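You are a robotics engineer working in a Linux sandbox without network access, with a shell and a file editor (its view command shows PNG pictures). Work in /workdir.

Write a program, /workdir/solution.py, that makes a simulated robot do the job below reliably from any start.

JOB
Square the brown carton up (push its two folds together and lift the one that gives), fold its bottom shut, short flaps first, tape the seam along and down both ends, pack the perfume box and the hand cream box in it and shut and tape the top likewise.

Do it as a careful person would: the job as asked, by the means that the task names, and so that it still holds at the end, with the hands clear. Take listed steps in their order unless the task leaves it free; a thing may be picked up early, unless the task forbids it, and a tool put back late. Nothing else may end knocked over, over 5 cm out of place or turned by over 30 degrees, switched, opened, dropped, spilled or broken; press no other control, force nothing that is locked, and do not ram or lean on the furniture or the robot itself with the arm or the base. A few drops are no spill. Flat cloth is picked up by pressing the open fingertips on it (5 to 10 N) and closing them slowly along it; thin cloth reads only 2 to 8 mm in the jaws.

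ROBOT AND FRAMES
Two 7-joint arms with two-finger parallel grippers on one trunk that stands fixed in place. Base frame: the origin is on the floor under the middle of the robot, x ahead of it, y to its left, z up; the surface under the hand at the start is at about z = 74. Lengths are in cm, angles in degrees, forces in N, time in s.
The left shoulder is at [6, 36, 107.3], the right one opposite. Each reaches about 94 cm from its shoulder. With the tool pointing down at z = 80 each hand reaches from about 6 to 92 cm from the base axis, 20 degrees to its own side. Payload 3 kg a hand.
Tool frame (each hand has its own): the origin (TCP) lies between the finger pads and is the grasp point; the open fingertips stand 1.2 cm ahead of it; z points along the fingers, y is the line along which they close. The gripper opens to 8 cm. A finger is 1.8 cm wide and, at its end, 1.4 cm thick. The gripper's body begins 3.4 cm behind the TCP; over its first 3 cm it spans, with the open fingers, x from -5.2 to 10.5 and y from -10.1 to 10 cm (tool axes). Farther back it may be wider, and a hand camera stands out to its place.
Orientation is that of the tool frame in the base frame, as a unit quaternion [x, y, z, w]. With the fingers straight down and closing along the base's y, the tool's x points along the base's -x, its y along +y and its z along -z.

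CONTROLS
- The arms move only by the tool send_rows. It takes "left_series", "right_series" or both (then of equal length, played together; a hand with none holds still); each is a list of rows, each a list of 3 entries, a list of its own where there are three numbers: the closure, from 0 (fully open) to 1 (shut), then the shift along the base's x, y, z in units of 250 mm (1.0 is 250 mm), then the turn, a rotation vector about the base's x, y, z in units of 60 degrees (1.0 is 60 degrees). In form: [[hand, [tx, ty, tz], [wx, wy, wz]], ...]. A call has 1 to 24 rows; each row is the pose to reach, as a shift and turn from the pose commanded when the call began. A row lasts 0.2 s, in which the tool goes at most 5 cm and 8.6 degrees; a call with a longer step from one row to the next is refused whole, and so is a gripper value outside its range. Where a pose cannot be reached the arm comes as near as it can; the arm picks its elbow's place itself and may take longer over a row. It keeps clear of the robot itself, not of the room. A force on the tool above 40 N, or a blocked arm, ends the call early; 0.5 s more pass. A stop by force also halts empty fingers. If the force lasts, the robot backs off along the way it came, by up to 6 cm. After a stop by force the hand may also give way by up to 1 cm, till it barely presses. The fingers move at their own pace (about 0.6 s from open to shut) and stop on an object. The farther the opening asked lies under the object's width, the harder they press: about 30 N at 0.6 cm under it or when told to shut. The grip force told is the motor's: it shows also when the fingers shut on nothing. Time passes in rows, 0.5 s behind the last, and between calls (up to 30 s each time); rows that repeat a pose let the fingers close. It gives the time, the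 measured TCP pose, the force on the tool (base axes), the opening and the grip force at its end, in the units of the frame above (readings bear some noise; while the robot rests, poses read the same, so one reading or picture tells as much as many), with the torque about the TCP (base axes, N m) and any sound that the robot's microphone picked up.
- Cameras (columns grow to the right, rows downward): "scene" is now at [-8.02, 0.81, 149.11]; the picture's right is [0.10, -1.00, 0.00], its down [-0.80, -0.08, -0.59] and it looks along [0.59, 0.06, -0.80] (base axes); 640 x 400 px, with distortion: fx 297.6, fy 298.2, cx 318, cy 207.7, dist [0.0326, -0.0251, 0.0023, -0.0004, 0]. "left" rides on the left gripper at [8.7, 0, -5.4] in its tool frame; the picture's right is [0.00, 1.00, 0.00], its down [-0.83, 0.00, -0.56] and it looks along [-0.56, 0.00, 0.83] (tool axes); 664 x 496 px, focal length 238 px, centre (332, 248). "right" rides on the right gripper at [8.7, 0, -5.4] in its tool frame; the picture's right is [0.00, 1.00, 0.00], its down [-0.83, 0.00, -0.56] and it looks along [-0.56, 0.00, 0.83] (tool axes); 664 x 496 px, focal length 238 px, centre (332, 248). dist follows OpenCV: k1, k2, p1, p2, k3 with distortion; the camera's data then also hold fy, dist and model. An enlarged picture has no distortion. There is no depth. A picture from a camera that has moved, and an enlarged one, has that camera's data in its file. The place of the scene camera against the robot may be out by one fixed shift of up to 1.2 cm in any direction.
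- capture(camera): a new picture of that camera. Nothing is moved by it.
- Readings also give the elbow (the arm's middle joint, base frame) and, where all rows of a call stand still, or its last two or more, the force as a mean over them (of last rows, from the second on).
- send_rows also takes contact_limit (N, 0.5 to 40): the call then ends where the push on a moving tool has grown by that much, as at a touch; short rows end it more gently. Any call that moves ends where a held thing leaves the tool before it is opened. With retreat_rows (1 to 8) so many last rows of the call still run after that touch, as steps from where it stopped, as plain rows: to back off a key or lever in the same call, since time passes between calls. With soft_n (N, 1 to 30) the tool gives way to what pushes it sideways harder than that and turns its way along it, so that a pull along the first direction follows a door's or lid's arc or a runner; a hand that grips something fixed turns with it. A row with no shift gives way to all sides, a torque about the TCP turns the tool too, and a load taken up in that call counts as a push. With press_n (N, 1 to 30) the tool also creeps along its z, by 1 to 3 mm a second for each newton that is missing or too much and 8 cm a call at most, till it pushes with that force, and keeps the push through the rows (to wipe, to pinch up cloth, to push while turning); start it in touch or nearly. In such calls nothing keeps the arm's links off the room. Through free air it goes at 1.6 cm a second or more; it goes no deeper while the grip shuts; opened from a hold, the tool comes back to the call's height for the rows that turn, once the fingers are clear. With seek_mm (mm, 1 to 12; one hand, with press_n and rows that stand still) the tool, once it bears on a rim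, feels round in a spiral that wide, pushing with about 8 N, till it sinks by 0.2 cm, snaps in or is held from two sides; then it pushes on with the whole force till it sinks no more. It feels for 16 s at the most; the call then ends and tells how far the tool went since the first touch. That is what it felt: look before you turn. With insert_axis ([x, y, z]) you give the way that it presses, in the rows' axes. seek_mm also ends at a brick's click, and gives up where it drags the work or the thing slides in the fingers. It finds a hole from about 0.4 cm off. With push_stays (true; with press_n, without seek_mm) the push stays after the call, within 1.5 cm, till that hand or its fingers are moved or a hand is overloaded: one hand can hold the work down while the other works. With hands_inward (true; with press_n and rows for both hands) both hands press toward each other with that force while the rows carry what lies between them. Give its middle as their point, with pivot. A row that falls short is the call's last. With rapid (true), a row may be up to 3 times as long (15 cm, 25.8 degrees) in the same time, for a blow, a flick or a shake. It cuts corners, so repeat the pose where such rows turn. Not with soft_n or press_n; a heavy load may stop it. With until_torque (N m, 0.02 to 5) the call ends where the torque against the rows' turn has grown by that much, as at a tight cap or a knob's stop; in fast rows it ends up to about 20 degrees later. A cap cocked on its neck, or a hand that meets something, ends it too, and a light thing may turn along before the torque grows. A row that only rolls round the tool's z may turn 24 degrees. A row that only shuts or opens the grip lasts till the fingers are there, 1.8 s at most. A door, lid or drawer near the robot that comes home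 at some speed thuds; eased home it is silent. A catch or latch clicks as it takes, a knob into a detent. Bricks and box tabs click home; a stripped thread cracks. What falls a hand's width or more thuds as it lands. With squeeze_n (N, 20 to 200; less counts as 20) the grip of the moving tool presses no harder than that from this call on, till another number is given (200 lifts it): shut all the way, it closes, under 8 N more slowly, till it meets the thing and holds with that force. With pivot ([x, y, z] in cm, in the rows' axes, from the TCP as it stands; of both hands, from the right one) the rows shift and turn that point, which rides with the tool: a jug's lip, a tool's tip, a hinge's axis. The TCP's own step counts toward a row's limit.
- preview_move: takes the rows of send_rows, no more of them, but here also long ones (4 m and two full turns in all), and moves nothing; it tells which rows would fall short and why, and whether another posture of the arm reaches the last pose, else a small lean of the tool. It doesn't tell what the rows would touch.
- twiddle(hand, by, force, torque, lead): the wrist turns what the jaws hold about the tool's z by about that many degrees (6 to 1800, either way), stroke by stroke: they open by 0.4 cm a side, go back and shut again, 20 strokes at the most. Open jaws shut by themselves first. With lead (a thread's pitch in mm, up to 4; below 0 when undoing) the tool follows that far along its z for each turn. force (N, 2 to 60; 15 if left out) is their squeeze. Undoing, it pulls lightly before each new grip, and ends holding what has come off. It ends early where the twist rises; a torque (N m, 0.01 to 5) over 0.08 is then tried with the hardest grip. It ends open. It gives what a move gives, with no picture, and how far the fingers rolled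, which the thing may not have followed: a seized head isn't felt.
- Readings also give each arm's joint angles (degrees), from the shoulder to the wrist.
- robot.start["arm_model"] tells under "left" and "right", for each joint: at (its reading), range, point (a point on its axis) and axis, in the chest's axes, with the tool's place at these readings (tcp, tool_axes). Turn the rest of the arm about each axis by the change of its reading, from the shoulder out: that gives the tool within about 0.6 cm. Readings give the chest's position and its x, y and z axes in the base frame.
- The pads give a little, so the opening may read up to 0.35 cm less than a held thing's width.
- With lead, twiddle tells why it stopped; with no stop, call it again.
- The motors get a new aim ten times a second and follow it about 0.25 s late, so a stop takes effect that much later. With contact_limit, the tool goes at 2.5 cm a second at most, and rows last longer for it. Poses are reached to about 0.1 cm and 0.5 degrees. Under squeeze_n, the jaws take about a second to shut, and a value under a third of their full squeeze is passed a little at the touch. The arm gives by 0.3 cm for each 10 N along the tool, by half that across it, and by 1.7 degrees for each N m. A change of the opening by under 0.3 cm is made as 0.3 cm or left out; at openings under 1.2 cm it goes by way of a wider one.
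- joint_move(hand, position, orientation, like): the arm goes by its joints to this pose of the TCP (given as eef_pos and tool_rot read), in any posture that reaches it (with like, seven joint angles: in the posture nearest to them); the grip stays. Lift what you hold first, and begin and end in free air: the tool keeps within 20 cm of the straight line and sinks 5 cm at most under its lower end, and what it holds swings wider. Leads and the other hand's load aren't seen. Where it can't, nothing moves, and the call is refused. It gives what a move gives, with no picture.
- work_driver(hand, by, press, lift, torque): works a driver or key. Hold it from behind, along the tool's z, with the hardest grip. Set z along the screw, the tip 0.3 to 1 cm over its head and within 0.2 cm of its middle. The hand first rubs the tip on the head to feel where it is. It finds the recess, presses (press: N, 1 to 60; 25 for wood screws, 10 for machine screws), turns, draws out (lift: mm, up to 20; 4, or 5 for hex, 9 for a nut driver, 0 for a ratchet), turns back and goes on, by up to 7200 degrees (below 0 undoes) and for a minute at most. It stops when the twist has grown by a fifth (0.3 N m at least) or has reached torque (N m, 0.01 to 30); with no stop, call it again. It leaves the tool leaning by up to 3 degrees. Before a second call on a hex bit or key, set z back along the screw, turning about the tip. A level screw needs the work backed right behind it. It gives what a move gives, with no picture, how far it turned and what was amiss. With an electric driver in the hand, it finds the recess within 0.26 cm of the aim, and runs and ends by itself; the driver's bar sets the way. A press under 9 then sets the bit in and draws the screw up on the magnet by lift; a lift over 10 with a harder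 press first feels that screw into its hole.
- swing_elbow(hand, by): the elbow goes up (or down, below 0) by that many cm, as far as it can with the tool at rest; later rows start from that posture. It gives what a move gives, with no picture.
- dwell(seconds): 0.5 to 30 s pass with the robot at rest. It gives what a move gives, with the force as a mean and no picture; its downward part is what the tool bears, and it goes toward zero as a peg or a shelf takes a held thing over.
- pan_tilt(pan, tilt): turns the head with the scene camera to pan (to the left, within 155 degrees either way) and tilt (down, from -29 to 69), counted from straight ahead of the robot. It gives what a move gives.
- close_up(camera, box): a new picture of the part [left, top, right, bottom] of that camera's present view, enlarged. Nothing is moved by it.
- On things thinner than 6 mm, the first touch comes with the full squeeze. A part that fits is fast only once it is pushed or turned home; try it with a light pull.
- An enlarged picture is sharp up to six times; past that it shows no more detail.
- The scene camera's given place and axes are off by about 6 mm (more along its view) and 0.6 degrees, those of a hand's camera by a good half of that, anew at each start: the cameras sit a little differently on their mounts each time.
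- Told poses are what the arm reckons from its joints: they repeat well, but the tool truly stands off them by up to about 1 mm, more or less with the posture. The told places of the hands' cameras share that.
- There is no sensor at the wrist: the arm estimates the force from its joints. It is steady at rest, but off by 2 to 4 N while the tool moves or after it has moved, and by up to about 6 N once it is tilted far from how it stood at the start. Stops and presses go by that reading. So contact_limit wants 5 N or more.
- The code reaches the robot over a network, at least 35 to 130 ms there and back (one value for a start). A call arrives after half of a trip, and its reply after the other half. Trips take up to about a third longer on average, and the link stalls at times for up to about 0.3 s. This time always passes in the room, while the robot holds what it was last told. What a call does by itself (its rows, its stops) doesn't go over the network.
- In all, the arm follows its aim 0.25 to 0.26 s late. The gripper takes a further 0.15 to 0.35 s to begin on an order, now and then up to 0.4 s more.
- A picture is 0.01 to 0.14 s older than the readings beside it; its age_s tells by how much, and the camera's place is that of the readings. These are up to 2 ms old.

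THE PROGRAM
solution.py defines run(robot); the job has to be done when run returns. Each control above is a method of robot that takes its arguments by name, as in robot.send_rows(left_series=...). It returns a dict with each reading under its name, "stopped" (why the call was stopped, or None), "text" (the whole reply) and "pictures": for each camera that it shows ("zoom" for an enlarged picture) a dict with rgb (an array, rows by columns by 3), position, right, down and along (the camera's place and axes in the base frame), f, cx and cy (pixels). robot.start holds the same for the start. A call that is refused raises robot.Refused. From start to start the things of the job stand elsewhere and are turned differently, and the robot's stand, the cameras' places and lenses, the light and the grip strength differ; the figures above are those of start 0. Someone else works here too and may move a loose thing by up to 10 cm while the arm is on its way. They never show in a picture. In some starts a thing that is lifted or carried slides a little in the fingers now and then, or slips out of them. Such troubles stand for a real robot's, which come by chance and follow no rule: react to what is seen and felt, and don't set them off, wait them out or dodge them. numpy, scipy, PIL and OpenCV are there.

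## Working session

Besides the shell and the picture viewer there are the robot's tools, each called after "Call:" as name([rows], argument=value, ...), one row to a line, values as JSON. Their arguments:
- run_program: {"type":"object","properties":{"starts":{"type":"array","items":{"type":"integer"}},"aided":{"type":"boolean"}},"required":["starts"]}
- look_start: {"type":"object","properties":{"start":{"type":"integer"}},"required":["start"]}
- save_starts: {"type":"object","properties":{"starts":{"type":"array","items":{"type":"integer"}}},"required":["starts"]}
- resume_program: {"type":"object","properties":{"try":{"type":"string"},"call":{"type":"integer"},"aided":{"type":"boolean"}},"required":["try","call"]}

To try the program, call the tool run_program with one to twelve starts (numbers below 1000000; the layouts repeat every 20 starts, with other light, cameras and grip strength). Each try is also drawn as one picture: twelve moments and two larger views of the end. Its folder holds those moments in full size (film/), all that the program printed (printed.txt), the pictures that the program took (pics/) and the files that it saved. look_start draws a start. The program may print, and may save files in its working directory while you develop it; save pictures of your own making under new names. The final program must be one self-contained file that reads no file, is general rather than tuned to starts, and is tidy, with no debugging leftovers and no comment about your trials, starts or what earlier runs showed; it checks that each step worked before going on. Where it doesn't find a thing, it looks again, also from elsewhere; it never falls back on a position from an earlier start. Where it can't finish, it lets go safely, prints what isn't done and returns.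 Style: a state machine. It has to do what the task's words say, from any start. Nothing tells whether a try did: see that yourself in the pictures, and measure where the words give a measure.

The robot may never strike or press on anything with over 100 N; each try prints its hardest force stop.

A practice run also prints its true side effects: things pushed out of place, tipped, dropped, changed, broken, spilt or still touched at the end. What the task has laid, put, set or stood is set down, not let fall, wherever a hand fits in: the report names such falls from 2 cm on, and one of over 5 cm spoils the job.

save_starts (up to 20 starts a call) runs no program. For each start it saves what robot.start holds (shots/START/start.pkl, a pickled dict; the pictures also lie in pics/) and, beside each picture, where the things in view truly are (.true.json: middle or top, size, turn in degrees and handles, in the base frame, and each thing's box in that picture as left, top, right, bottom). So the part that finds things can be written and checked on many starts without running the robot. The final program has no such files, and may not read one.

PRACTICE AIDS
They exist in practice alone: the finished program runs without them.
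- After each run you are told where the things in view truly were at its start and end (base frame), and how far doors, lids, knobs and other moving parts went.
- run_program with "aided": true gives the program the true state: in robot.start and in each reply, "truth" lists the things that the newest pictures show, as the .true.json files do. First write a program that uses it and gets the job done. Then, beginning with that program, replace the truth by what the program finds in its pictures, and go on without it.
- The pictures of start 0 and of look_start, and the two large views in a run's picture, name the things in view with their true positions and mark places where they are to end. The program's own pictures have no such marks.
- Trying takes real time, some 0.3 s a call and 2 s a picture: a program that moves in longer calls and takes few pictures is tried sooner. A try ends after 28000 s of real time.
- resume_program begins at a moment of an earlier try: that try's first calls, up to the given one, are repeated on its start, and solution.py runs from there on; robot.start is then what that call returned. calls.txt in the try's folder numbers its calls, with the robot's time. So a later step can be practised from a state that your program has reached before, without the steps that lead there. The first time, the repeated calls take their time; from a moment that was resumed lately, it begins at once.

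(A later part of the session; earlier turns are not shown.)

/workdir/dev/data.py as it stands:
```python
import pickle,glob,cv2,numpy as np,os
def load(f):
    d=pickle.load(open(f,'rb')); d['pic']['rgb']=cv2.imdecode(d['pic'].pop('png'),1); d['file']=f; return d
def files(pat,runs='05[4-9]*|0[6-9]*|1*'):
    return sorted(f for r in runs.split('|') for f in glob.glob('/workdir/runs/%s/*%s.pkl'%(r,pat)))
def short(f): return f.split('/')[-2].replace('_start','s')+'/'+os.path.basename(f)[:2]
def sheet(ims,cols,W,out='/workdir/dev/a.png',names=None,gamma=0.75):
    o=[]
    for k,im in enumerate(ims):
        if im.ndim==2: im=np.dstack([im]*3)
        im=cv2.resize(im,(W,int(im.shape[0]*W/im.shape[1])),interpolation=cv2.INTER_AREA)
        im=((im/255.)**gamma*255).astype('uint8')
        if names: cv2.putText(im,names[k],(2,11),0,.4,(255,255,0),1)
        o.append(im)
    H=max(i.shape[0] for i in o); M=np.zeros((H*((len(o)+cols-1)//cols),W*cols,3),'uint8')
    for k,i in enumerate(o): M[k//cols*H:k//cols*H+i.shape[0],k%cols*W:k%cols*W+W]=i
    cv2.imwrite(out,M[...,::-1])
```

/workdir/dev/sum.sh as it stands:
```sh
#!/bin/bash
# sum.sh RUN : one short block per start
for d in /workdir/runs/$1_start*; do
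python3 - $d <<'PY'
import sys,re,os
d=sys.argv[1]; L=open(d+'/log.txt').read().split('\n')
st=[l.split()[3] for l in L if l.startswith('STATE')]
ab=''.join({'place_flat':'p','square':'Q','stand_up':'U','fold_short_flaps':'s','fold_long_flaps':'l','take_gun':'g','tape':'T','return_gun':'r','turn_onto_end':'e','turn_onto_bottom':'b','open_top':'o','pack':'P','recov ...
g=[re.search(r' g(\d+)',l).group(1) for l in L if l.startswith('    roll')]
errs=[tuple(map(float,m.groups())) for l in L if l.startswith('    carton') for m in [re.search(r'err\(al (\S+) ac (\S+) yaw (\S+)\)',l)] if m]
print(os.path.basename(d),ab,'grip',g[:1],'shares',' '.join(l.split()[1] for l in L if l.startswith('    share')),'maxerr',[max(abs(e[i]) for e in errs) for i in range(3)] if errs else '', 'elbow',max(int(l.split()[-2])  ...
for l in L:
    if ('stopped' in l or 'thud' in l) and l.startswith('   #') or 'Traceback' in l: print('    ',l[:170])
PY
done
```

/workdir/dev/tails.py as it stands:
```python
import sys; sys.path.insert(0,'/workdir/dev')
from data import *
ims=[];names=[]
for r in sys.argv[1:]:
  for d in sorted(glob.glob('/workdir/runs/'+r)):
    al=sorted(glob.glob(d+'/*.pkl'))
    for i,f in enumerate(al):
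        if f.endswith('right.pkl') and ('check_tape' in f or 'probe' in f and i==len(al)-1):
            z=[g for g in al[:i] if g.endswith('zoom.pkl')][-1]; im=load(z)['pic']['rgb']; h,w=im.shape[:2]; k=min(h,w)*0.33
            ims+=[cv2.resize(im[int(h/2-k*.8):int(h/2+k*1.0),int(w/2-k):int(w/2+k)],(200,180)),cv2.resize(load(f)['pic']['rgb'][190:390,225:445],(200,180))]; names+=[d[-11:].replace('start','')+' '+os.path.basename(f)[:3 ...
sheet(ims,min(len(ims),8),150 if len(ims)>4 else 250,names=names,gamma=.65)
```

```bash
cd /workdir; bash dev/sum.sh 074; grep -h jury runs/074_start[478]/log.txt; python3 dev/tails.py '074*'
```

```text
074_start10 ppQUslg!FgT!F!FFgT!!!!!!!!X. grip ['39'] shares  maxerr [0.19, 0.33, 2.8] elbow 42
        #81 send_rows [] stopped in row 7 (right hand): the held thing left the tool; the commanded pose is now the measured one
        #97 send_rows [] stopped in row 4 (right hand): the held thing left the tool; the commanded pose is now the measured one
        #153 send_rows [] stopped in row 1 (left hand): the arm was blocked (arm near the other arm); the commanded pose is now the measured one
074_start11 ppQUslgTrceboPPslgTrc. grip ['40'] shares 1.00 1.00 1.00 1.00 1.00 1.00 maxerr [0.56, 0.36, 2.1] elbow 46
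074_start4 ppppQUslgTrceboPPslgTrc. grip ['21'] shares 1.00 1.00 1.00 1.00 1.00 1.00 maxerr [0.39, 0.3, 2.1] elbow 46
074_start7 ppQUslgTrceboPPslgTrc. grip ['24'] shares 1.00 1.00 1.00 1.00 1.00 1.00 maxerr [1.04, 0.78, 1.6] elbow 48
074_start8 ppQpQUslgTrceboP!PPslgTrc. grip ['38'] shares 1.00 1.00 1.00 1.00 1.00 1.00 maxerr [0.68, 0.91, 3.2] elbow 50
        #174 send_rows [] stopped in row 3 (left hand): the held thing left the tool; the commanded pose is now the measured one
074_start9 pppQUslgT!FFgTr!F!F!F!F!F!F!F!F!F!X. grip ['42'] shares  maxerr [0.48, 0.66, 1.7] elbow 43
        #91 send_rows ['heard: thud'] stopped in row 8 (right hand): the held thing left the tool; the commanded pose is now the measured one
        #153 send_rows ['heard: thud'] stopped in row 11 (right hand): the held thing left the tool; the commanded pose is now the measured one
        #159 send_rows [] stopped in row 20 (right hand): the force on the tool passed its limit at 151 N (the readings are from after the stop); the commanded pose is now the
        #165 send_rows [] stopped in row 20 (right hand): the force on the tool passed its limit at 158 N (the readings are from after the stop); the commanded pose is now the
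        #171 send_rows [] stopped in row 20 (right hand): the force on the tool passed its limit at 206 N (the readings are from after the stop); the commanded pose is now the
        #177 send_rows [] stopped in row 20 (right hand): the force on the tool passed its limit at 192 N (the readings are from after the stop); the commanded pose is now the
        #183 send_rows [] stopped in row 20 (right hand): the force on the tool passed its limit at 144 N (the readings are from after the stop); the commanded pose is now the
        #189 send_rows [] stopped in row 20 (right hand): the force on the tool passed its limit at 242 N (the readings are from after the stop); the commanded pose is now the
        #195 send_rows [] stopped in row 20 (right hand): the force on the tool passed its limit at 159 N (the readings are from after the stop); the commanded pose is now the
        #201 send_rows [] stopped in row 20 (right hand): the force on the tool passed its limit at 104 N (the readings are from after the stop); the commanded pose is now the
        #207 send_rows [] stopped in row 20 (right hand): the force on the tool passed its limit at 214 N (the readings are from after the stop); the commanded pose is now the
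    jury {'flat': [211, 119, 104], 'lying': [255, 185, 338]}
    jury {'lying': [250, 240, 159], 'bottom up': [265, 300, 337]}
    jury {'bottom up': [237, 206, 251], 'on end': [249, 236, 326]}
    jury {'on end': [251, 195, 218], 'upright': [284, 253, 297]}
    jury {'flat': [313, 197, 142], 'lying': [369, 280, 371]}
    jury {'lying': [264, 287, 189], 'bottom up': [286, 330, 317]}
    jury {'bottom up': [276, 218, 227], 'on end': [283, 254, 288]}
    jury {'on end': [265, 204, 239], 'upright': [302, 253, 283]}
    jury {'flat': [371, 203, 157], 'lying': [439, 274, 408]}
    jury {'lying': [258, 285, 162], 'bottom up': [284, 334, 264]}
    jury {'bottom up': [282, 225, 236], 'on end': [291, 260, 284]}
    jury {'on end': [271, 202, 229], 'upright': [301, 259, 282]}
```

View /workdir/dev/a.png

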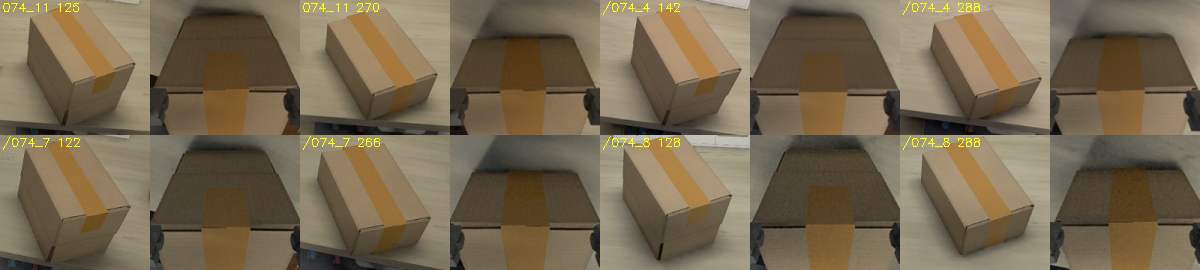

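```bash
cd /workdir; wc -l dev/src/*; cat dev/src/10_base.py
```

```text
  268 dev/src/10_base.py
  226 dev/src/20_vision.py
  239 dev/src/30_poses.py
  153 dev/src/35_eyes.py
   80 dev/src/38_roller.py
  439 dev/src/40_job.py
   86 dev/src/dev_tail.py
   65 dev/src/truth_eyes.py
 1556 total
"""Erect the brown carton, tape its bottom, pack two boxes and tape its top.

Lengths are in cm and angles in degrees, all in the base frame. The job runs as a
state machine (class Job); every state looks at its result before the next begins.
"""
import itertools
import math
from collections import Counter, namedtuple

import cv2
import numpy as np
from scipy.spatial.transform import Rotation
from scipy.stats import theilslopes

X, Y, Z = np.eye(3)
HANDS = ('left', 'right')
SIDE = {'left': -1, 'right': 1}
SHOULDER = {'left': np.array([6.0, 36.0, 107.3]), 'right': np.array([6.0, -36.0, 107.3])}
TABLE = 74.0

# The carton. Its creases lie on the inner faces of the card.
LENGTH, WIDTH, CARD, FLAP = 22.0, 15.0, 0.36, 7.55
LONG_WALL, SHORT_WALL = 9.6, 8.8
HALF_LENGTH, HALF_WIDTH = LENGTH / 2 + CARD, WIDTH / 2 + CARD
OPEN_END = LONG_WALL / 2 + FLAP     # from the middle of the walls to the flaps' free edges
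SHUT_END = LONG_WALL / 2 + 0.2      # ... and to the outside of shut flaps
FLAT_HALF = (LENGTH + WIDTH) / 2
MIDDLE_HEIGHT = {'bottom up': OPEN_END, 'upright': SHUT_END}

# How the carton stands, and how far the short and the long flaps of its upper end lean inward.
# While it is flat or lying, short is the angle of its short walls.
Stage = namedtuple('Stage', 'stance short long')
FLAT = Stage('flat', 2, 0)
FOLDED, CREASED, SPREAD = 92, 50, -50

# The goods, in the order in which they are stacked, and the tray under them.
GOODS = {'perfume box': (11.5, 5.0, 3.8), 'hand cream box': (12.5, 4.2, 3.4)}
TRAY_SIZE, TRAY_FLOOR = (27.0, 17.0, 1.2), TABLE + 0.5

# The tape gun in its own frame: x toward the nose, z along the roll's axle.
GUN_ROLL, GUN_ROLL_RADIUS = np.array([3.6, 0.8, 0.0]), 5.45
GUN_ROLLER, GUN_ROLLER_RADIUS = np.array([14.15, -5.05, 0.0]), 1.2
GUN_GRIP = np.array([-3.8, -1.6, 0.0])
GUN_HANDLE, GUN_HANDLE_X = 2.25, (-15.3, -2.5)
GUN_NOSE, GUN_HEIGHT = 15.35, 5.8

TIP, PAD = 1.1, 0.85                # the fingertip's edges lie at tool z = TIP, x = +-PAD


class Trouble(Exception):
    """A step did not go as planned."""


# ---------------------------------------------------------------- geometry

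def heading(yaw):
    return np.array([math.cos(math.radians(yaw)), math.sin(math.radians(yaw)), 0.0])


def yaw_of(vector):
    return math.degrees(math.atan2(vector[1], vector[0]))


def wrap(angle, period=360.0):
    return (angle + period / 2) % period - period / 2


def turn(axis, angle):
    return Rotation.from_rotvec(np.asarray(axis) * math.radians(angle)).as_matrix()


def rotation_vector(R):
    return np.degrees(Rotation.from_matrix(R).as_rotvec())


def tool(camera_yaw, lean_yaw=0.0, lean=0.0):
    """The tool pointing down, its camera toward one yaw and its top leaning toward another."""
    x = heading(camera_yaw)
    return turn(heading(lean_yaw + 90), lean) @ np.column_stack([x, np.cross(x, Z), -Z])


class Pose(namedtuple('Pose', 'p R')):
    def by(self, shift):
        return Pose(self.p + shift, self.R)

    def up(self, height):
        return self.by(Z * height)

    def at_height(self, z):
        return self.up(z - self.p[2])


class Spot(namedtuple('Spot', 'x y yaw')):
    """A place and a direction on the table."""

    @property
    def along(self):
        return heading(self.yaw)

    @property
    def across(self):
        return heading(self.yaw + 90)

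    def at(self, along=0.0, across=0.0, z=TABLE):
        return np.array([self.x, self.y, z]) + self.along * along + self.across * across

    def moved(self, along=0.0, across=0.0, yaw=0.0):
        return Spot(*self.at(along, across)[:2], self.yaw + yaw)

    def toward(self, other, share):
        return Spot(*(np.array(self) + (np.array(other) - np.array(self)) * share))

    def facing(self, yaw, period=180.0):
        """The same thing, described by its direction nearest to this yaw."""
        return Spot(self.x, self.y, yaw + wrap(self.yaw - yaw, period))

    def distance(self, other):
        return math.hypot(self.x - other.x, self.y - other.y)

    def near(self, other, distance, angle):
        return self.distance(other) <= distance and abs(wrap(self.yaw - other.yaw)) <= angle


# ---------------------------------------------------------------- arms

def in_reach(hand, pose):
    """Whether the wrist stays within the length of the arm from the shoulder."""
    arm = pose.p - 20.7 * pose.R[:, 2] - SHOULDER[hand]
    along = arm @ pose.R[:, 2]
    return math.hypot(along, math.sqrt(arm @ arm - along ** 2) - 8.8) < 70


class Leg:
    """The straight way between two poses; a wide swivel goes the way round that the wrist allows."""

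    MIDDLE_YAW = {'left': 110, 'right': 230}

    def __init__(self, hand, start, end):
        first, last = (wrap(yaw_of(pose.R[:, 0]) - self.MIDDLE_YAW[hand]) for pose in (start, end))
        pointing_down = max(start.R[2, 2], end.R[2, 2]) < -0.7
        self.start, self.shift = start, end.p - start.p
        self.swivel = last - first if pointing_down and abs(last - first) > 120 else 0.0
        self.spin = rotation_vector(turn(Z, -self.swivel) @ end.R @ start.R.T)

    def rows_needed(self, step):
        return max(1, math.ceil(np.linalg.norm(self.shift) / step - 1e-6),
                   math.ceil((abs(self.swivel) + np.linalg.norm(self.spin)) / 8 - 1e-6))

    def pose(self, share):
        return Pose(self.start.p + self.shift * share,
                    turn(Z, self.swivel * share) @ turn(self.spin, share) @ self.start.R)


class Arms:
    """Turns lists of poses into calls of the robot and keeps track of what it was told."""

    PARK = {'left': Pose(np.array([42.0, 26.0, 110.0]), tool(180)),
            'right': Pose(np.array([42.0, -44.0, 110.0]), tool(180))}
    PARK_JOINTS = {'left': [2.6, -33.1, 11.4, 145.7, 6.7, 66.9, 9.6],
                   'right': [-8.3, -33.4, -3.8, 146.5, -2.2, 66.8, -10.5]}
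    CLEAR_HEIGHT = 107.0

    def __init__(self, robot):
        self.robot = robot
        self.reply = robot.start
        self.aim = {hand: self.pose(hand) for hand in HANDS}
        self.closure = {hand: min(1.0, max(0.0, 1 - self.opening(hand) / 8)) for hand in HANDS}
        self.sounds = ''

    def pose(self, hand):
        return Pose(np.array(self.reply[hand + '_eef_pos'], float),
                    Rotation.from_quat(self.reply[hand + '_tool_rot']).as_matrix())

    def opening(self, hand):
        return self.reply[hand + '_grip_width']

    def holds(self, hand):
        return self.closure[hand] == 1 and 1.5 < self.opening(hand) < 6

    def sync(self, *hands):
        for hand in hands or HANDS:
            self.aim[hand] = self.pose(hand)

    def call(self, control, **arguments):
        try:
            self.reply = getattr(self.robot, control)(**arguments)
        except self.robot.Refused as refusal:
            raise Trouble('%s was refused: %s' % (control, refusal))
        self.sounds += ' '.join(line for line in self.reply['text'].split('\n') if 'heard' in line)
        return self.reply['stopped']

    def heard(self, sound):
        """Whether this sound came since the last time of asking."""
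        sounds, self.sounds = self.sounds, ''
        return sound in sounds

    def play(self, paths, step=4.5, hold=0, **options):
        """Move the hands together through their lists of poses; True if a touch ended the move."""
        rows = {hand: [self.aim[hand]] for hand in paths}
        for poses in zip(*paths.values()):
            legs = {hand: Leg(hand, rows[hand][-1], pose) for hand, pose in zip(paths, poses)}
            count = max(leg.rows_needed(step) for leg in legs.values())
            for hand, leg in legs.items():
                rows[hand] += [leg.pose(k / count) for k in range(1, count + 1)]
        rows = {hand: poses[1:] + poses[-1:] * hold for hand, poses in rows.items()}
        for first in range(0, max(map(len, rows.values())), 24):
            if self.send({hand: rows[hand][first:first + 24] for hand in paths}, options):
                return True
        return False

    def send(self, rows, options):
        series = {hand + '_series': [[float(self.closure[hand]), ((p - self.aim[hand].p) / 25).tolist(),
                                      (rotation_vector(R @ self.aim[hand].R.T) / 60).tolist()]
                                     for p, R in poses] for hand, poses in rows.items()}
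        stopped = self.call('send_rows', **series, **options)
        for hand in set(HANDS) - set(rows):
            self.sync(hand)
        if stopped:
            self.sync(*rows)
            if 'as much as was asked' in stopped:
                return True
            raise Trouble(stopped)
        for hand, poses in rows.items():
            self.aim[hand], pose = poses[-1], self.pose(hand)
            if 'press_n' in options:
                self.sync(hand)
            elif (np.linalg.norm(pose.p - poses[-1].p) > 1.6
                  or np.linalg.norm(rotation_vector(pose.R @ poses[-1].R.T)) > 5):
                self.sync(*rows)
                raise Trouble('the %s hand did not reach its pose' % hand)
        return False

    def move(self, hand, poses, brace=False, **options):
        """Move one hand; with brace the other keeps pushing as it does."""
        paths = {hand: poses}
        if brace:
            other = HANDS[hand == 'left']
            paths[other] = [self.aim[other]] * len(poses)
        return self.play(paths, **options)

    def both(self, pose_of, ways, **options):
        """Move both hands through pose_of(hand, *way) for each way."""
        return self.play({hand: [pose_of(hand, *way) for way in ways] for hand in HANDS}, **options)

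    def grip(self, hand, closure, **options):
        self.closure[hand] = closure
        self.move(hand, [self.aim[hand]], hold=6, **options)

    def touch(self, hand, direction, reach, step=0.06):
        """Feel slowly along a direction; True if something was met."""
        return self.move(hand, [self.aim[hand].by(direction * reach)], step=step, contact_limit=5)

    def park(self, *hands):
        """Lift the hands clear and bring the arms to their resting posture, out of the scene's view."""
        hands = hands or HANDS
        paths = {}
        for hand in hands:
            lifted, goal = self.aim[hand].at_height(max(self.aim[hand].p[2], self.CLEAR_HEIGHT)), self.PARK[hand].p
            paths[hand] = [lifted, lifted.by(0.2 * (goal - lifted.p))]
        self.play(paths)
        for hand in hands:
            self.swing(hand, self.PARK[hand], self.PARK_JOINTS[hand])

    def swing(self, hand, pose, joints):
        """Go through free air to a pose, in the posture nearest to these joint angles."""
        self.call('joint_move', hand=hand, position=pose.p.tolist(), like=joints,
                  orientation=Rotation.from_matrix(pose.R).as_quat().tolist())
        self.sync(hand)
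```

```bash
cd /workdir; cat dev/src/40_job.py | head -520
```

```text
# ---------------------------------------------------------------- the job

class Job:
    """The state machine. Each state is a method that returns the next state.

    A working state first names the stages in which it may leave the carton. Then inspect
    sees which of them it is in, and picks the state that follows from there.
    """

    VISITS = {'inspect': 99, 'place_flat': 10, 'recover': 10, 'pack': 6, 'take_gun': 7, 'tape': 7, 'fetch_gun': 12}
    PARTS = ['square the carton up', 'shut its bottom', 'tape its bottom', 'pack the perfume box',
             'pack the hand cream box', 'shut its top', 'tape its top']

    def __init__(self, robot):
        self.arms, self.eyes = Arms(robot), Eyes(robot)
        self.room = self.station = self.carton = self.view = None
        self.stage, self.expected = FLAT, {}
        self.gun_home, self.gun_away = None, False
        self.box_home, self.packed = None, {}
        self.done, self.visits = set(), Counter()

    def run(self):
        state = self.survey
        while state:
            state = self.step(state)

    def step(self, state):
        name = state.__name__
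        self.visits[name, self.stage.stance] += 1
        if self.visits[name, self.stage.stance] > self.VISITS.get(name, 4):
            return self.give_up
        try:
            return state()
        except Trouble as trouble:
            print('%s: %s' % (name, trouble))
            return self.recover

    @property
    def middle(self):
        """The height of the middle of the walls."""
        return TABLE + MIDDLE_HEIGHT[self.stage.stance]

    @property
    def top(self):
        return self.middle + SHUT_END

    def expect(self, spot, **change):
        self.expected[self.stage._replace(**change)] = spot

    # ---- looking and deciding

    def survey(self):
        self.arms.park()
        edge, leaflet, goods, self.gun_home, self.carton = self.eyes.survey()
        self.room = Room(edge, leaflet, goods, self.gun_home)
        self.station = self.room.station()
        self.expect(self.carton)
        return self.place_flat

    def inspect(self):
        self.arms.park()
        self.stage, seen, self.view = self.eyes.carton(self.expected)
        planned = self.expected[self.stage]
        seen = seen.facing(planned.yaw)
        self.carton = seen._replace(yaw=planned.yaw) if seen.near(planned, 3, 3.5) else seen
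        self.expected = {self.stage: self.carton}
        return self.decide()

    def decide(self):
        stance, short, long = self.stage
        if stance == 'flat':
            return self.place_flat
        if stance == 'lying':
            return self.check_walls
        if stance == 'on end':
            return self.turn_onto_bottom
        if stance == 'upright' and len(self.packed) < len(GOODS):
            return self.pack if long == SPREAD else self.open_top
        if long in (SPREAD, 0):
            return self.check_short_flaps if short else self.fold_short_flaps
        return self.check_tape if long == 90 else self.take_gun

    def check_walls(self):
        angle, seen = wall_angle(self.view, self.carton)
        self.stage, self.carton = self.stage._replace(short=angle), seen._replace(yaw=self.carton.yaw)
        if angle < 77:
            return self.square
        self.done.add('square the carton up')
        return self.stand_up

    def check_short_flaps(self):
        """The long flaps jam on short flaps that stand up too far."""
        down = min(short_flap_angles(self.view, self.carton, self.middle - TABLE)) > 78
        return self.fold_long_flaps if down else self.fold_short_flaps

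    def check_tape(self):
        """Look at the seam and the near wall from the head, and at the far wall from the right hand."""
        seam, near, far = tape_points(self.carton, self.top)
        self.arms.closure['right'] = 0.0
        lookout = Pose(self.carton.at(-HALF_LENGTH - 4.5, 0, self.top + 5), tool(self.carton.yaw - 180))
        self.arms.move('right', [lookout.at_height(106), lookout])
        behind = self.eyes.take('right')
        self.arms.park('right')
        end = 'bottom' if self.stage.stance == 'bottom up' else 'top'
        self.done.add('shut its ' + end)
        if min(self.view.share('tape', seam), self.view.share('tape', near), behind.share('tape', far)) > 0.8:
            self.done.add('tape its ' + end)
        elif self.visits['check_tape', self.stage.stance] < 3:
            print('the tape on the %s has gaps' % end)
            return self.take_gun
        return self.turn_onto_end if end == 'bottom' else self.report

    # ---- opening the flat carton

    def place_flat(self):
        """Press on the flat carton with both hands and slide it toward where it can be opened."""
        arms, room = self.arms, self.room
        goal = room.squaring_spot(self.station)
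        flat = self.carton = self.carton.facing(goal.yaw, 360)
        if flat.near(goal, 2.5, 5) and room.clearance(room.squaring_points(flat)) > min(
                1.0, room.clearance(room.squaring_points(goal)) - 0.7):
            return self.square
        path = [spot for spot in room.drag_path(flat, goal) if abs(spot.yaw - flat.yaw) < 72]
        line = 270 - (path[-1].yaw - flat.yaw) / 2
        offset = turn(Z, -flat.yaw) @ heading(line - 90) * 4

        def pose(hand, spot, height):
            return drag_pose(hand, spot.at(*offset[:2]), line + spot.yaw - flat.yaw, height)
        arms.closure = dict.fromkeys(HANDS, 1.0)
        arms.both(pose, [(flat, 22), (flat, 9)])
        if not self.look_at_flat(flat).near(flat, 2, 5):
            return self.place_flat
        arms.both(pose, [(flat, 1.9)], step=1)
        arms.both(pose, [(flat, 1.3)], step=0.3, hold=6, press_n=7)
        sunk = {hand: pose(hand, flat, 0).p[2] - arms.aim[hand].p[2] for hand in HANDS}
        arms.both(lambda hand, spot: pose(hand, spot, -sunk[hand]), [(spot,) for spot in path],
                  step=1.2, hold=1, press_n=7)
        self.expect(path[-1])
        arms.both(pose, [(path[-1], 9)])
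        self.look_at_flat(path[-1])
        return self.place_flat

    def look_at_flat(self, guess):
        self.carton = self.eyes.from_hands(HANDS, 'carton', flat_model(), guess)
        self.expect(self.carton)
        return self.carton

    def square(self):
        """Push the folds together, lift the right one, and bend the walls past square so that they stay."""
        arms, first = self.arms, self.stage.short
        flat = self.carton if self.stage == FLAT else self.carton.moved(WIDTH / 2 - fold_slide(first))

        def apart(hand, lift):
            return opening_pose(hand, flat, first, -FOLD_GAP).up(lift)
        arms.closure = dict.fromkeys(HANDS, 1.0)
        arms.both(apart, [(20 - first / 7,), (8,)])
        if self.stage == FLAT:
            if not self.look_at_flat(flat).near(flat, 1, 2):
                return self.place_flat
            flat = self.carton
        for angle in (30, 60, 90):
            self.expect(flat.moved(fold_slide(angle) - WIDTH / 2), stance='lying', short=angle)
        arms.sync()
        arms.both(apart, [(8,), (1.5,)])
        arms.both(apart, [(0,)], step=0.4, hold=2)

        def pose(hand, angle):
            return opening_pose(hand, flat, angle, np.interp(angle, [2, 8, 20, 35], [0.7, 0.6, 0.15, 0.0]))
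        arms.both(pose, [(first,)], step=0.3, hold=3)
        for angles in ([3, 4, 6, 8, 10, 13, 16, 20, 25, 30, 35, 40], range(42, 85, 2)):
            arms.both(pose, [(angle,) for angle in angles if angle > first], hold=2)

        def swing_walls(start, end, count, rise, **options):
            arms.sync('right')
            arms.move('right', [arms.aim['right'].by(fold_place(flat, angle) - fold_place(flat, start))
                                .up((start - angle) * rise) for angle in np.linspace(start, end, count)], **options)
        arms.move('right', [arms.aim['right'].up(-0.35)], hold=2, brace=True)
        arms.move('left', [arms.aim['left'].by(3 * Z - 2 * flat.along)], step=1, brace=True)
        arms.move('left', [fold_pose('left', flat, flat.at(-FLAT_HALF - 3, 0, TABLE + 18), 0)], hold=2, brace=True)
        swing_walls(86, 130, 22, 0, hold=2, press_n=14)
        arms.call('dwell', seconds=14)
        swing_walls(132, 90, 16, 0.04, hold=1)
        return self.inspect

    # ---- turning the carton

    def tumble(self, tumble, goal, stance, pinch_yaw):
        arms, start, end = self.arms, self.carton.moved(yaw=pinch_yaw), goal.moved(yaw=pinch_yaw)
        self.expect(goal, stance=stance, short=0, long=0)

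        def pose(hand, share, gap, lift):
            return tumble.pose(hand, start, end, share, gap, lift)
        arms.closure = dict.fromkeys(HANDS, Tumble.CLOSURE)
        arms.both(pose, [(0, 6, 12), (0, 2.5, 0)])
        arms.sync()
        arms.both(pose, [(0, -0.3, 0)], step=0.5, hold=3)
        arms.both(pose, [(share, -0.3, 1.2) for share in np.linspace(0, 1, 19)], step=1.5, hold=2)
        arms.both(pose, [(1, -0.3, 0.1)], step=0.4, hold=2)
        arms.both(pose, [(1, 2, 0.1)], step=0.5)
        arms.both(pose, [(1, 5, 12)])

    def stand_up(self):
        """Stand the open tube on its top flaps. The hands centre it, which tells the head's error."""
        goal = self.station._replace(yaw=np.interp(self.station.x, [53, 62], [FOLD_YAW, 262]))
        self.tumble(STAND_UP, goal, 'bottom up', 0)
        state = self.inspect()
        if self.stage.stance == 'bottom up' and self.eyes.calibrate(goal, self.carton, 1.5):
            self.carton = goal
        return state

    def turn_onto_end(self):
        self.tumble(ONTO_END, self.station._replace(yaw=183.0), 'on end', 90)
        return self.inspect

    def turn_onto_bottom(self):
        self.tumble(ONTO_BOTTOM, self.station._replace(yaw=195.0), 'upright', 90)
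        return self.inspect

    def swivel(self, goal):
        """Take the carton between the hands by its long flaps and turn it on the table."""
        arms, start, first = self.arms, self.carton, self.stage.long

        def pose(hand, spot, *way):
            return long_flap_pose(hand, spot, self.middle, *way)
        arms.closure = dict.fromkeys(HANDS, 0.0)
        arms.both(lambda hand: Pose(start.at(0, 17 * SIDE[hand], 107), tool(180 if hand == 'left' else 260)), [()])
        arms.both(pose, [(start, first, 3, 12), (start, first, 2.5)])
        self.expect(goal, long=0)
        arms.both(pose, [(start, angle) for angle in np.linspace(first, 12, 6)], step=1.5)
        arms.both(pose, [(start.toward(goal, share), 12) for share in np.linspace(0, 1, 13)], step=1.5, hold=1)
        self.carton = goal

    def on_long_flaps(self, ways, face=1, **options):
        self.arms.both(lambda hand, *way: long_flap_pose(hand, self.carton, self.middle, *way, face=face),
                       ways, **options)

    # ---- shutting an end

    def fold_short_flaps(self):
        """Fold both short flaps far past level and hold them there, so that they stay down."""
        def pose(hand, *way):
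            return short_flap_pose(hand, self.carton, self.middle, *way)
        self.expect(self.carton, short=FOLDED)
        self.arms.closure = dict.fromkeys(HANDS, 0.0)
        self.arms.both(pose, [(0, 2.5, 13), (0, 2.5)])
        self.arms.both(pose, [(angle,) for angle in range(0, 161, 5)], hold=2)
        self.arms.call('dwell', seconds=6)
        self.arms.both(pose, [(angle,) for angle in range(160, 55, -10)] + [(60, 1, 4.5)])
        return self.inspect

    def fold_long_flaps(self):
        """Turn the seam to where the gun can follow it, and crease the long flaps shut."""
        self.swivel(self.station._replace(yaw=np.interp(self.station.x, [53, 65], [205, 192])))
        self.expect(self.carton, long=CREASED)
        self.on_long_flaps([(angle, -0.5 * angle / 90) for angle in range(18, 91, 6)], hold=12)
        self.on_long_flaps([(angle, 0.2) for angle in (80, 65, 50, 35)] + [(30, 3, 7)])
        return self.inspect

    def press_flaps(self, along, lean, approach):
        """The left hand comes down on both long flaps and keeps pressing."""
        pose = holding_pose(self.carton, along, self.top, lean)
        self.arms.closure['left'] = 0.0
        self.arms.move('left', [pose.up(approach + 4).by(-16 * self.carton.across), pose.up(approach)])
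        self.arms.move('left', [pose.up(-0.1)], step=0.8)
        self.arms.move('left', [self.arms.aim['left']], hold=8, press_n=18, push_stays=True)

    def release_flaps(self):
        lifted = self.arms.aim['left'].up(5)
        self.arms.move('left', [lifted, lifted.up(3).by(-22 * self.carton.across)], brace=True)

    # ---- the tape gun

    def on_handle(self):
        return abs(self.arms.opening('right') - GUN_HANDLE) < 0.3

    def grip_gun(self, side, gun):
        arms = self.arms
        arms.closure['right'] = 0.2
        arms.move('right', [gun_grip_pose(gun, side).up(height) for height in (28, 9)])
        gun = self.eyes.from_hands(['right'], 'gun', gun_model(side), gun)
        arms.move('right', [gun_grip_pose(gun, side).up(height) for height in (9, 4, 0)], hold=1)
        arms.grip('right', 1.0, squeeze_n=200)
        if not self.on_handle():
            arms.grip('right', 0.2)
            raise Trouble('the fingers missed the handle of the tape gun')
        return gun

    def release_gun(self):
        self.arms.touch('right', -Z, 2.5, step=0.15)
        self.arms.grip('right', 0.2)
        self.arms.move('right', [self.arms.aim['right'].up(9)])

    def take_gun(self):
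        side, gun, _ = self.eyes.gun()
        if side < 0:
            print('the tape gun lies on its other side')
            return self.give_up
        self.gun_home, self.gun_away = self.grip_gun(side, gun.facing(0, 360)), True
        self.arms.move('right', gun_raising(self.gun_home), step=2)
        if not self.on_handle():
            raise Trouble('the tape gun has turned in the fingers')
        return self.tape

    def tape(self):
        """Roll the tape up the far wall, along the seam and down the near wall, and cut it."""
        arms, roller = self.arms, Roller(self.arms, self.carton, self.top)
        self.expect(self.carton, long=90)
        roller.go_behind()
        self.press_flaps(7.5, 12, 7)
        roller.climb_far_wall()
        roller.start_seam()
        self.release_flaps()
        roller.finish_seam()
        self.press_flaps(-6, 0, 5)
        roller.descend_near_wall()
        roller.cut()
        self.release_flaps()
        arms.move('right', [roller.pose(16, 2, 100)])
        return self.return_gun

    def return_gun(self):
        """Lift the gun over the flaps, take it aside and lay it down where it was."""
        arms, lowering = self.arms, gun_raising(self.gun_home)[::-1]
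        nose = roller_place(arms.aim['right']) - self.carton.at(z=self.top)
        lifted = arms.aim['right'].up(max(0, 6.5 - nose[2]))
        aside = lifted.by(max(0, 14 - nose @ self.carton.across) * self.carton.across - 0.4 * nose * [1, 1, 0])
        arms.move('right', [lifted, aside, lowering[0].up(6), lowering[0].up(3)])
        arms.move('right', [pose.up(1.5) for pose in lowering], step=2, contact_limit=15)
        self.release_gun()
        if not self.eyes.from_hands(['right'], 'gun', gun_model(), self.gun_home).near(self.gun_home, 3.5, 20):
            raise Trouble('the tape gun is not back in its place')
        self.gun_away = False
        return self.inspect

    def fetch_gun(self):
        """Carry a gun that has come to lie elsewhere back to its place."""
        side, gun, _ = self.eyes.gun()
        if gun.near(self.gun_home, 3.5, 20):
            self.gun_away = False
            return self.inspect
        start = gun_grip_pose(self.grip_gun(side, gun), side)
        end = gun_grip_pose(self.gun_home, side)
        self.arms.move('right', [start.up(5)], step=0.5)
        self.arms.move('right', [start.at_height(106), end.at_height(106), end.up(12)], step=2)
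        self.arms.move('right', [end.up(0.3)], step=0.8)
        self.release_gun()
        self.arms.park('right')
        return self.fetch_gun

    # ---- packing

    def open_top(self):
        """Turn the carton to the left arm and bend its long flaps outward to make room for the hand."""
        self.swivel(self.station)
        self.expect(self.carton, long=SPREAD)
        self.on_long_flaps([(0, 2), (0, 2, 11)])
        self.on_long_flaps([(0, 1.2, 11), (0, 1.2, 5.5)], face=-1)
        self.on_long_flaps([(angle, 0, 5.5) for angle in np.linspace(0, -95, 17)], face=-1, hold=5)
        self.on_long_flaps([(angle, 0.2, 5.5) for angle in np.linspace(-95, -35, 5)] + [(-20, 0, 12)], face=-1)
        return self.inspect

    def pack(self):
        """Lay the next box across the middle of the carton, where the short flaps sweep past it."""
        arms, name = self.arms, next(name for name in GOODS if name not in self.packed)
        box, height = self.eyes.box(name), GOODS[name][2]
        if box.distance(self.carton) > HALF_WIDTH:
            floor, place = CARD + sum(self.packed.values()), self.carton.moved(yaw=-270)
            goal = box_pose(place, TABLE + floor + height)
            height = self.grip_box(name, box.facing(75))
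            self.set_box_down(goal)
            if not self.eyes.from_hands(['left'], name, box_model(name, floor), place).near(place, 2, 15):
                raise Trouble('the %s does not lie in the middle of the carton' % name)
        self.packed[name] = height
        self.done.add('pack the ' + name)
        return self.inspect

    def grip_box(self, name, box):
        """Lift a box off its support; the opening tells on which side it lies, and so its height."""
        arms, (_, width, height) = self.arms, GOODS[name]
        top, opened = TRAY_FLOOR + height, 1 - (width + 2.4) / 8
        arms.swing('left', box_pose(box, top).at_height(101), [8.0, 12.0, 8.0, 115.0, -5.0, 55.0, box.yaw - 165])
        arms.closure['left'] = opened
        arms.move('left', [box_pose(box, top).up(9)])
        self.box_home = box_pose(self.eyes.from_hands(['left'], name, box_model(name), box), top)
        arms.move('left', [self.box_home.up(lift) for lift in (9, 3, 0)], hold=1)
        arms.grip('left', 1.0, squeeze_n=20)
        if not height - 0.5 < arms.opening('left') < width + 0.5:
            arms.grip('left', opened)
            raise Trouble('the fingers missed the ' + name)
        arms.move('left', [self.box_home.up(3)], step=1)
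        return height if arms.opening('left') > (width + height) / 2 - 0.15 else width

    def set_box_down(self, goal):
        arms = self.arms
        arms.move('left', [arms.aim['left'].at_height(99), goal.at_height(99)])
        arms.sync()
        arms.move('left', [goal.at_height(96), goal.up(1.2)], step=1.5)
        arms.touch('left', -Z, 2, step=0.12)
        arms.grip('left', 1 - (arms.opening('left') + 2.4) / 8)
        arms.move('left', [goal.at_height(97)], step=2)

    # ---- when a step fails

    def let_go(self):
        """Draw the empty hands back, and put whatever is held where it came from."""
        arms = self.arms
        arms.sync()
        empty = [hand for hand in HANDS if not arms.holds(hand)]
        arms.play({hand: [arms.aim[hand].by(-4 * arms.aim[hand].R[:, 2])] for hand in empty}, step=1)
        if arms.holds('right'):
            if arms.aim['left'].p[1] < 15:
                self.release_flaps()
            self.return_gun()
        if arms.holds('left'):
            self.set_box_down(self.box_home)
        arms.park()

    def recover(self):
        self.let_go()
        if not self.room:
            return self.survey
        return self.fetch_gun if self.gun_away else self.inspect

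    def give_up(self):
        try:
            self.let_go()
        except Trouble as trouble:
            print('could not draw back: %s' % trouble)
        return self.report

    def report(self):
        missing = [part for part in self.PARTS if part not in self.done] + ['put the tape gun back'] * self.gun_away
        print('Not done: ' + ', '.join(missing) if missing else 'The carton is packed and taped.')


def run(robot):
    Job(robot).run()
```

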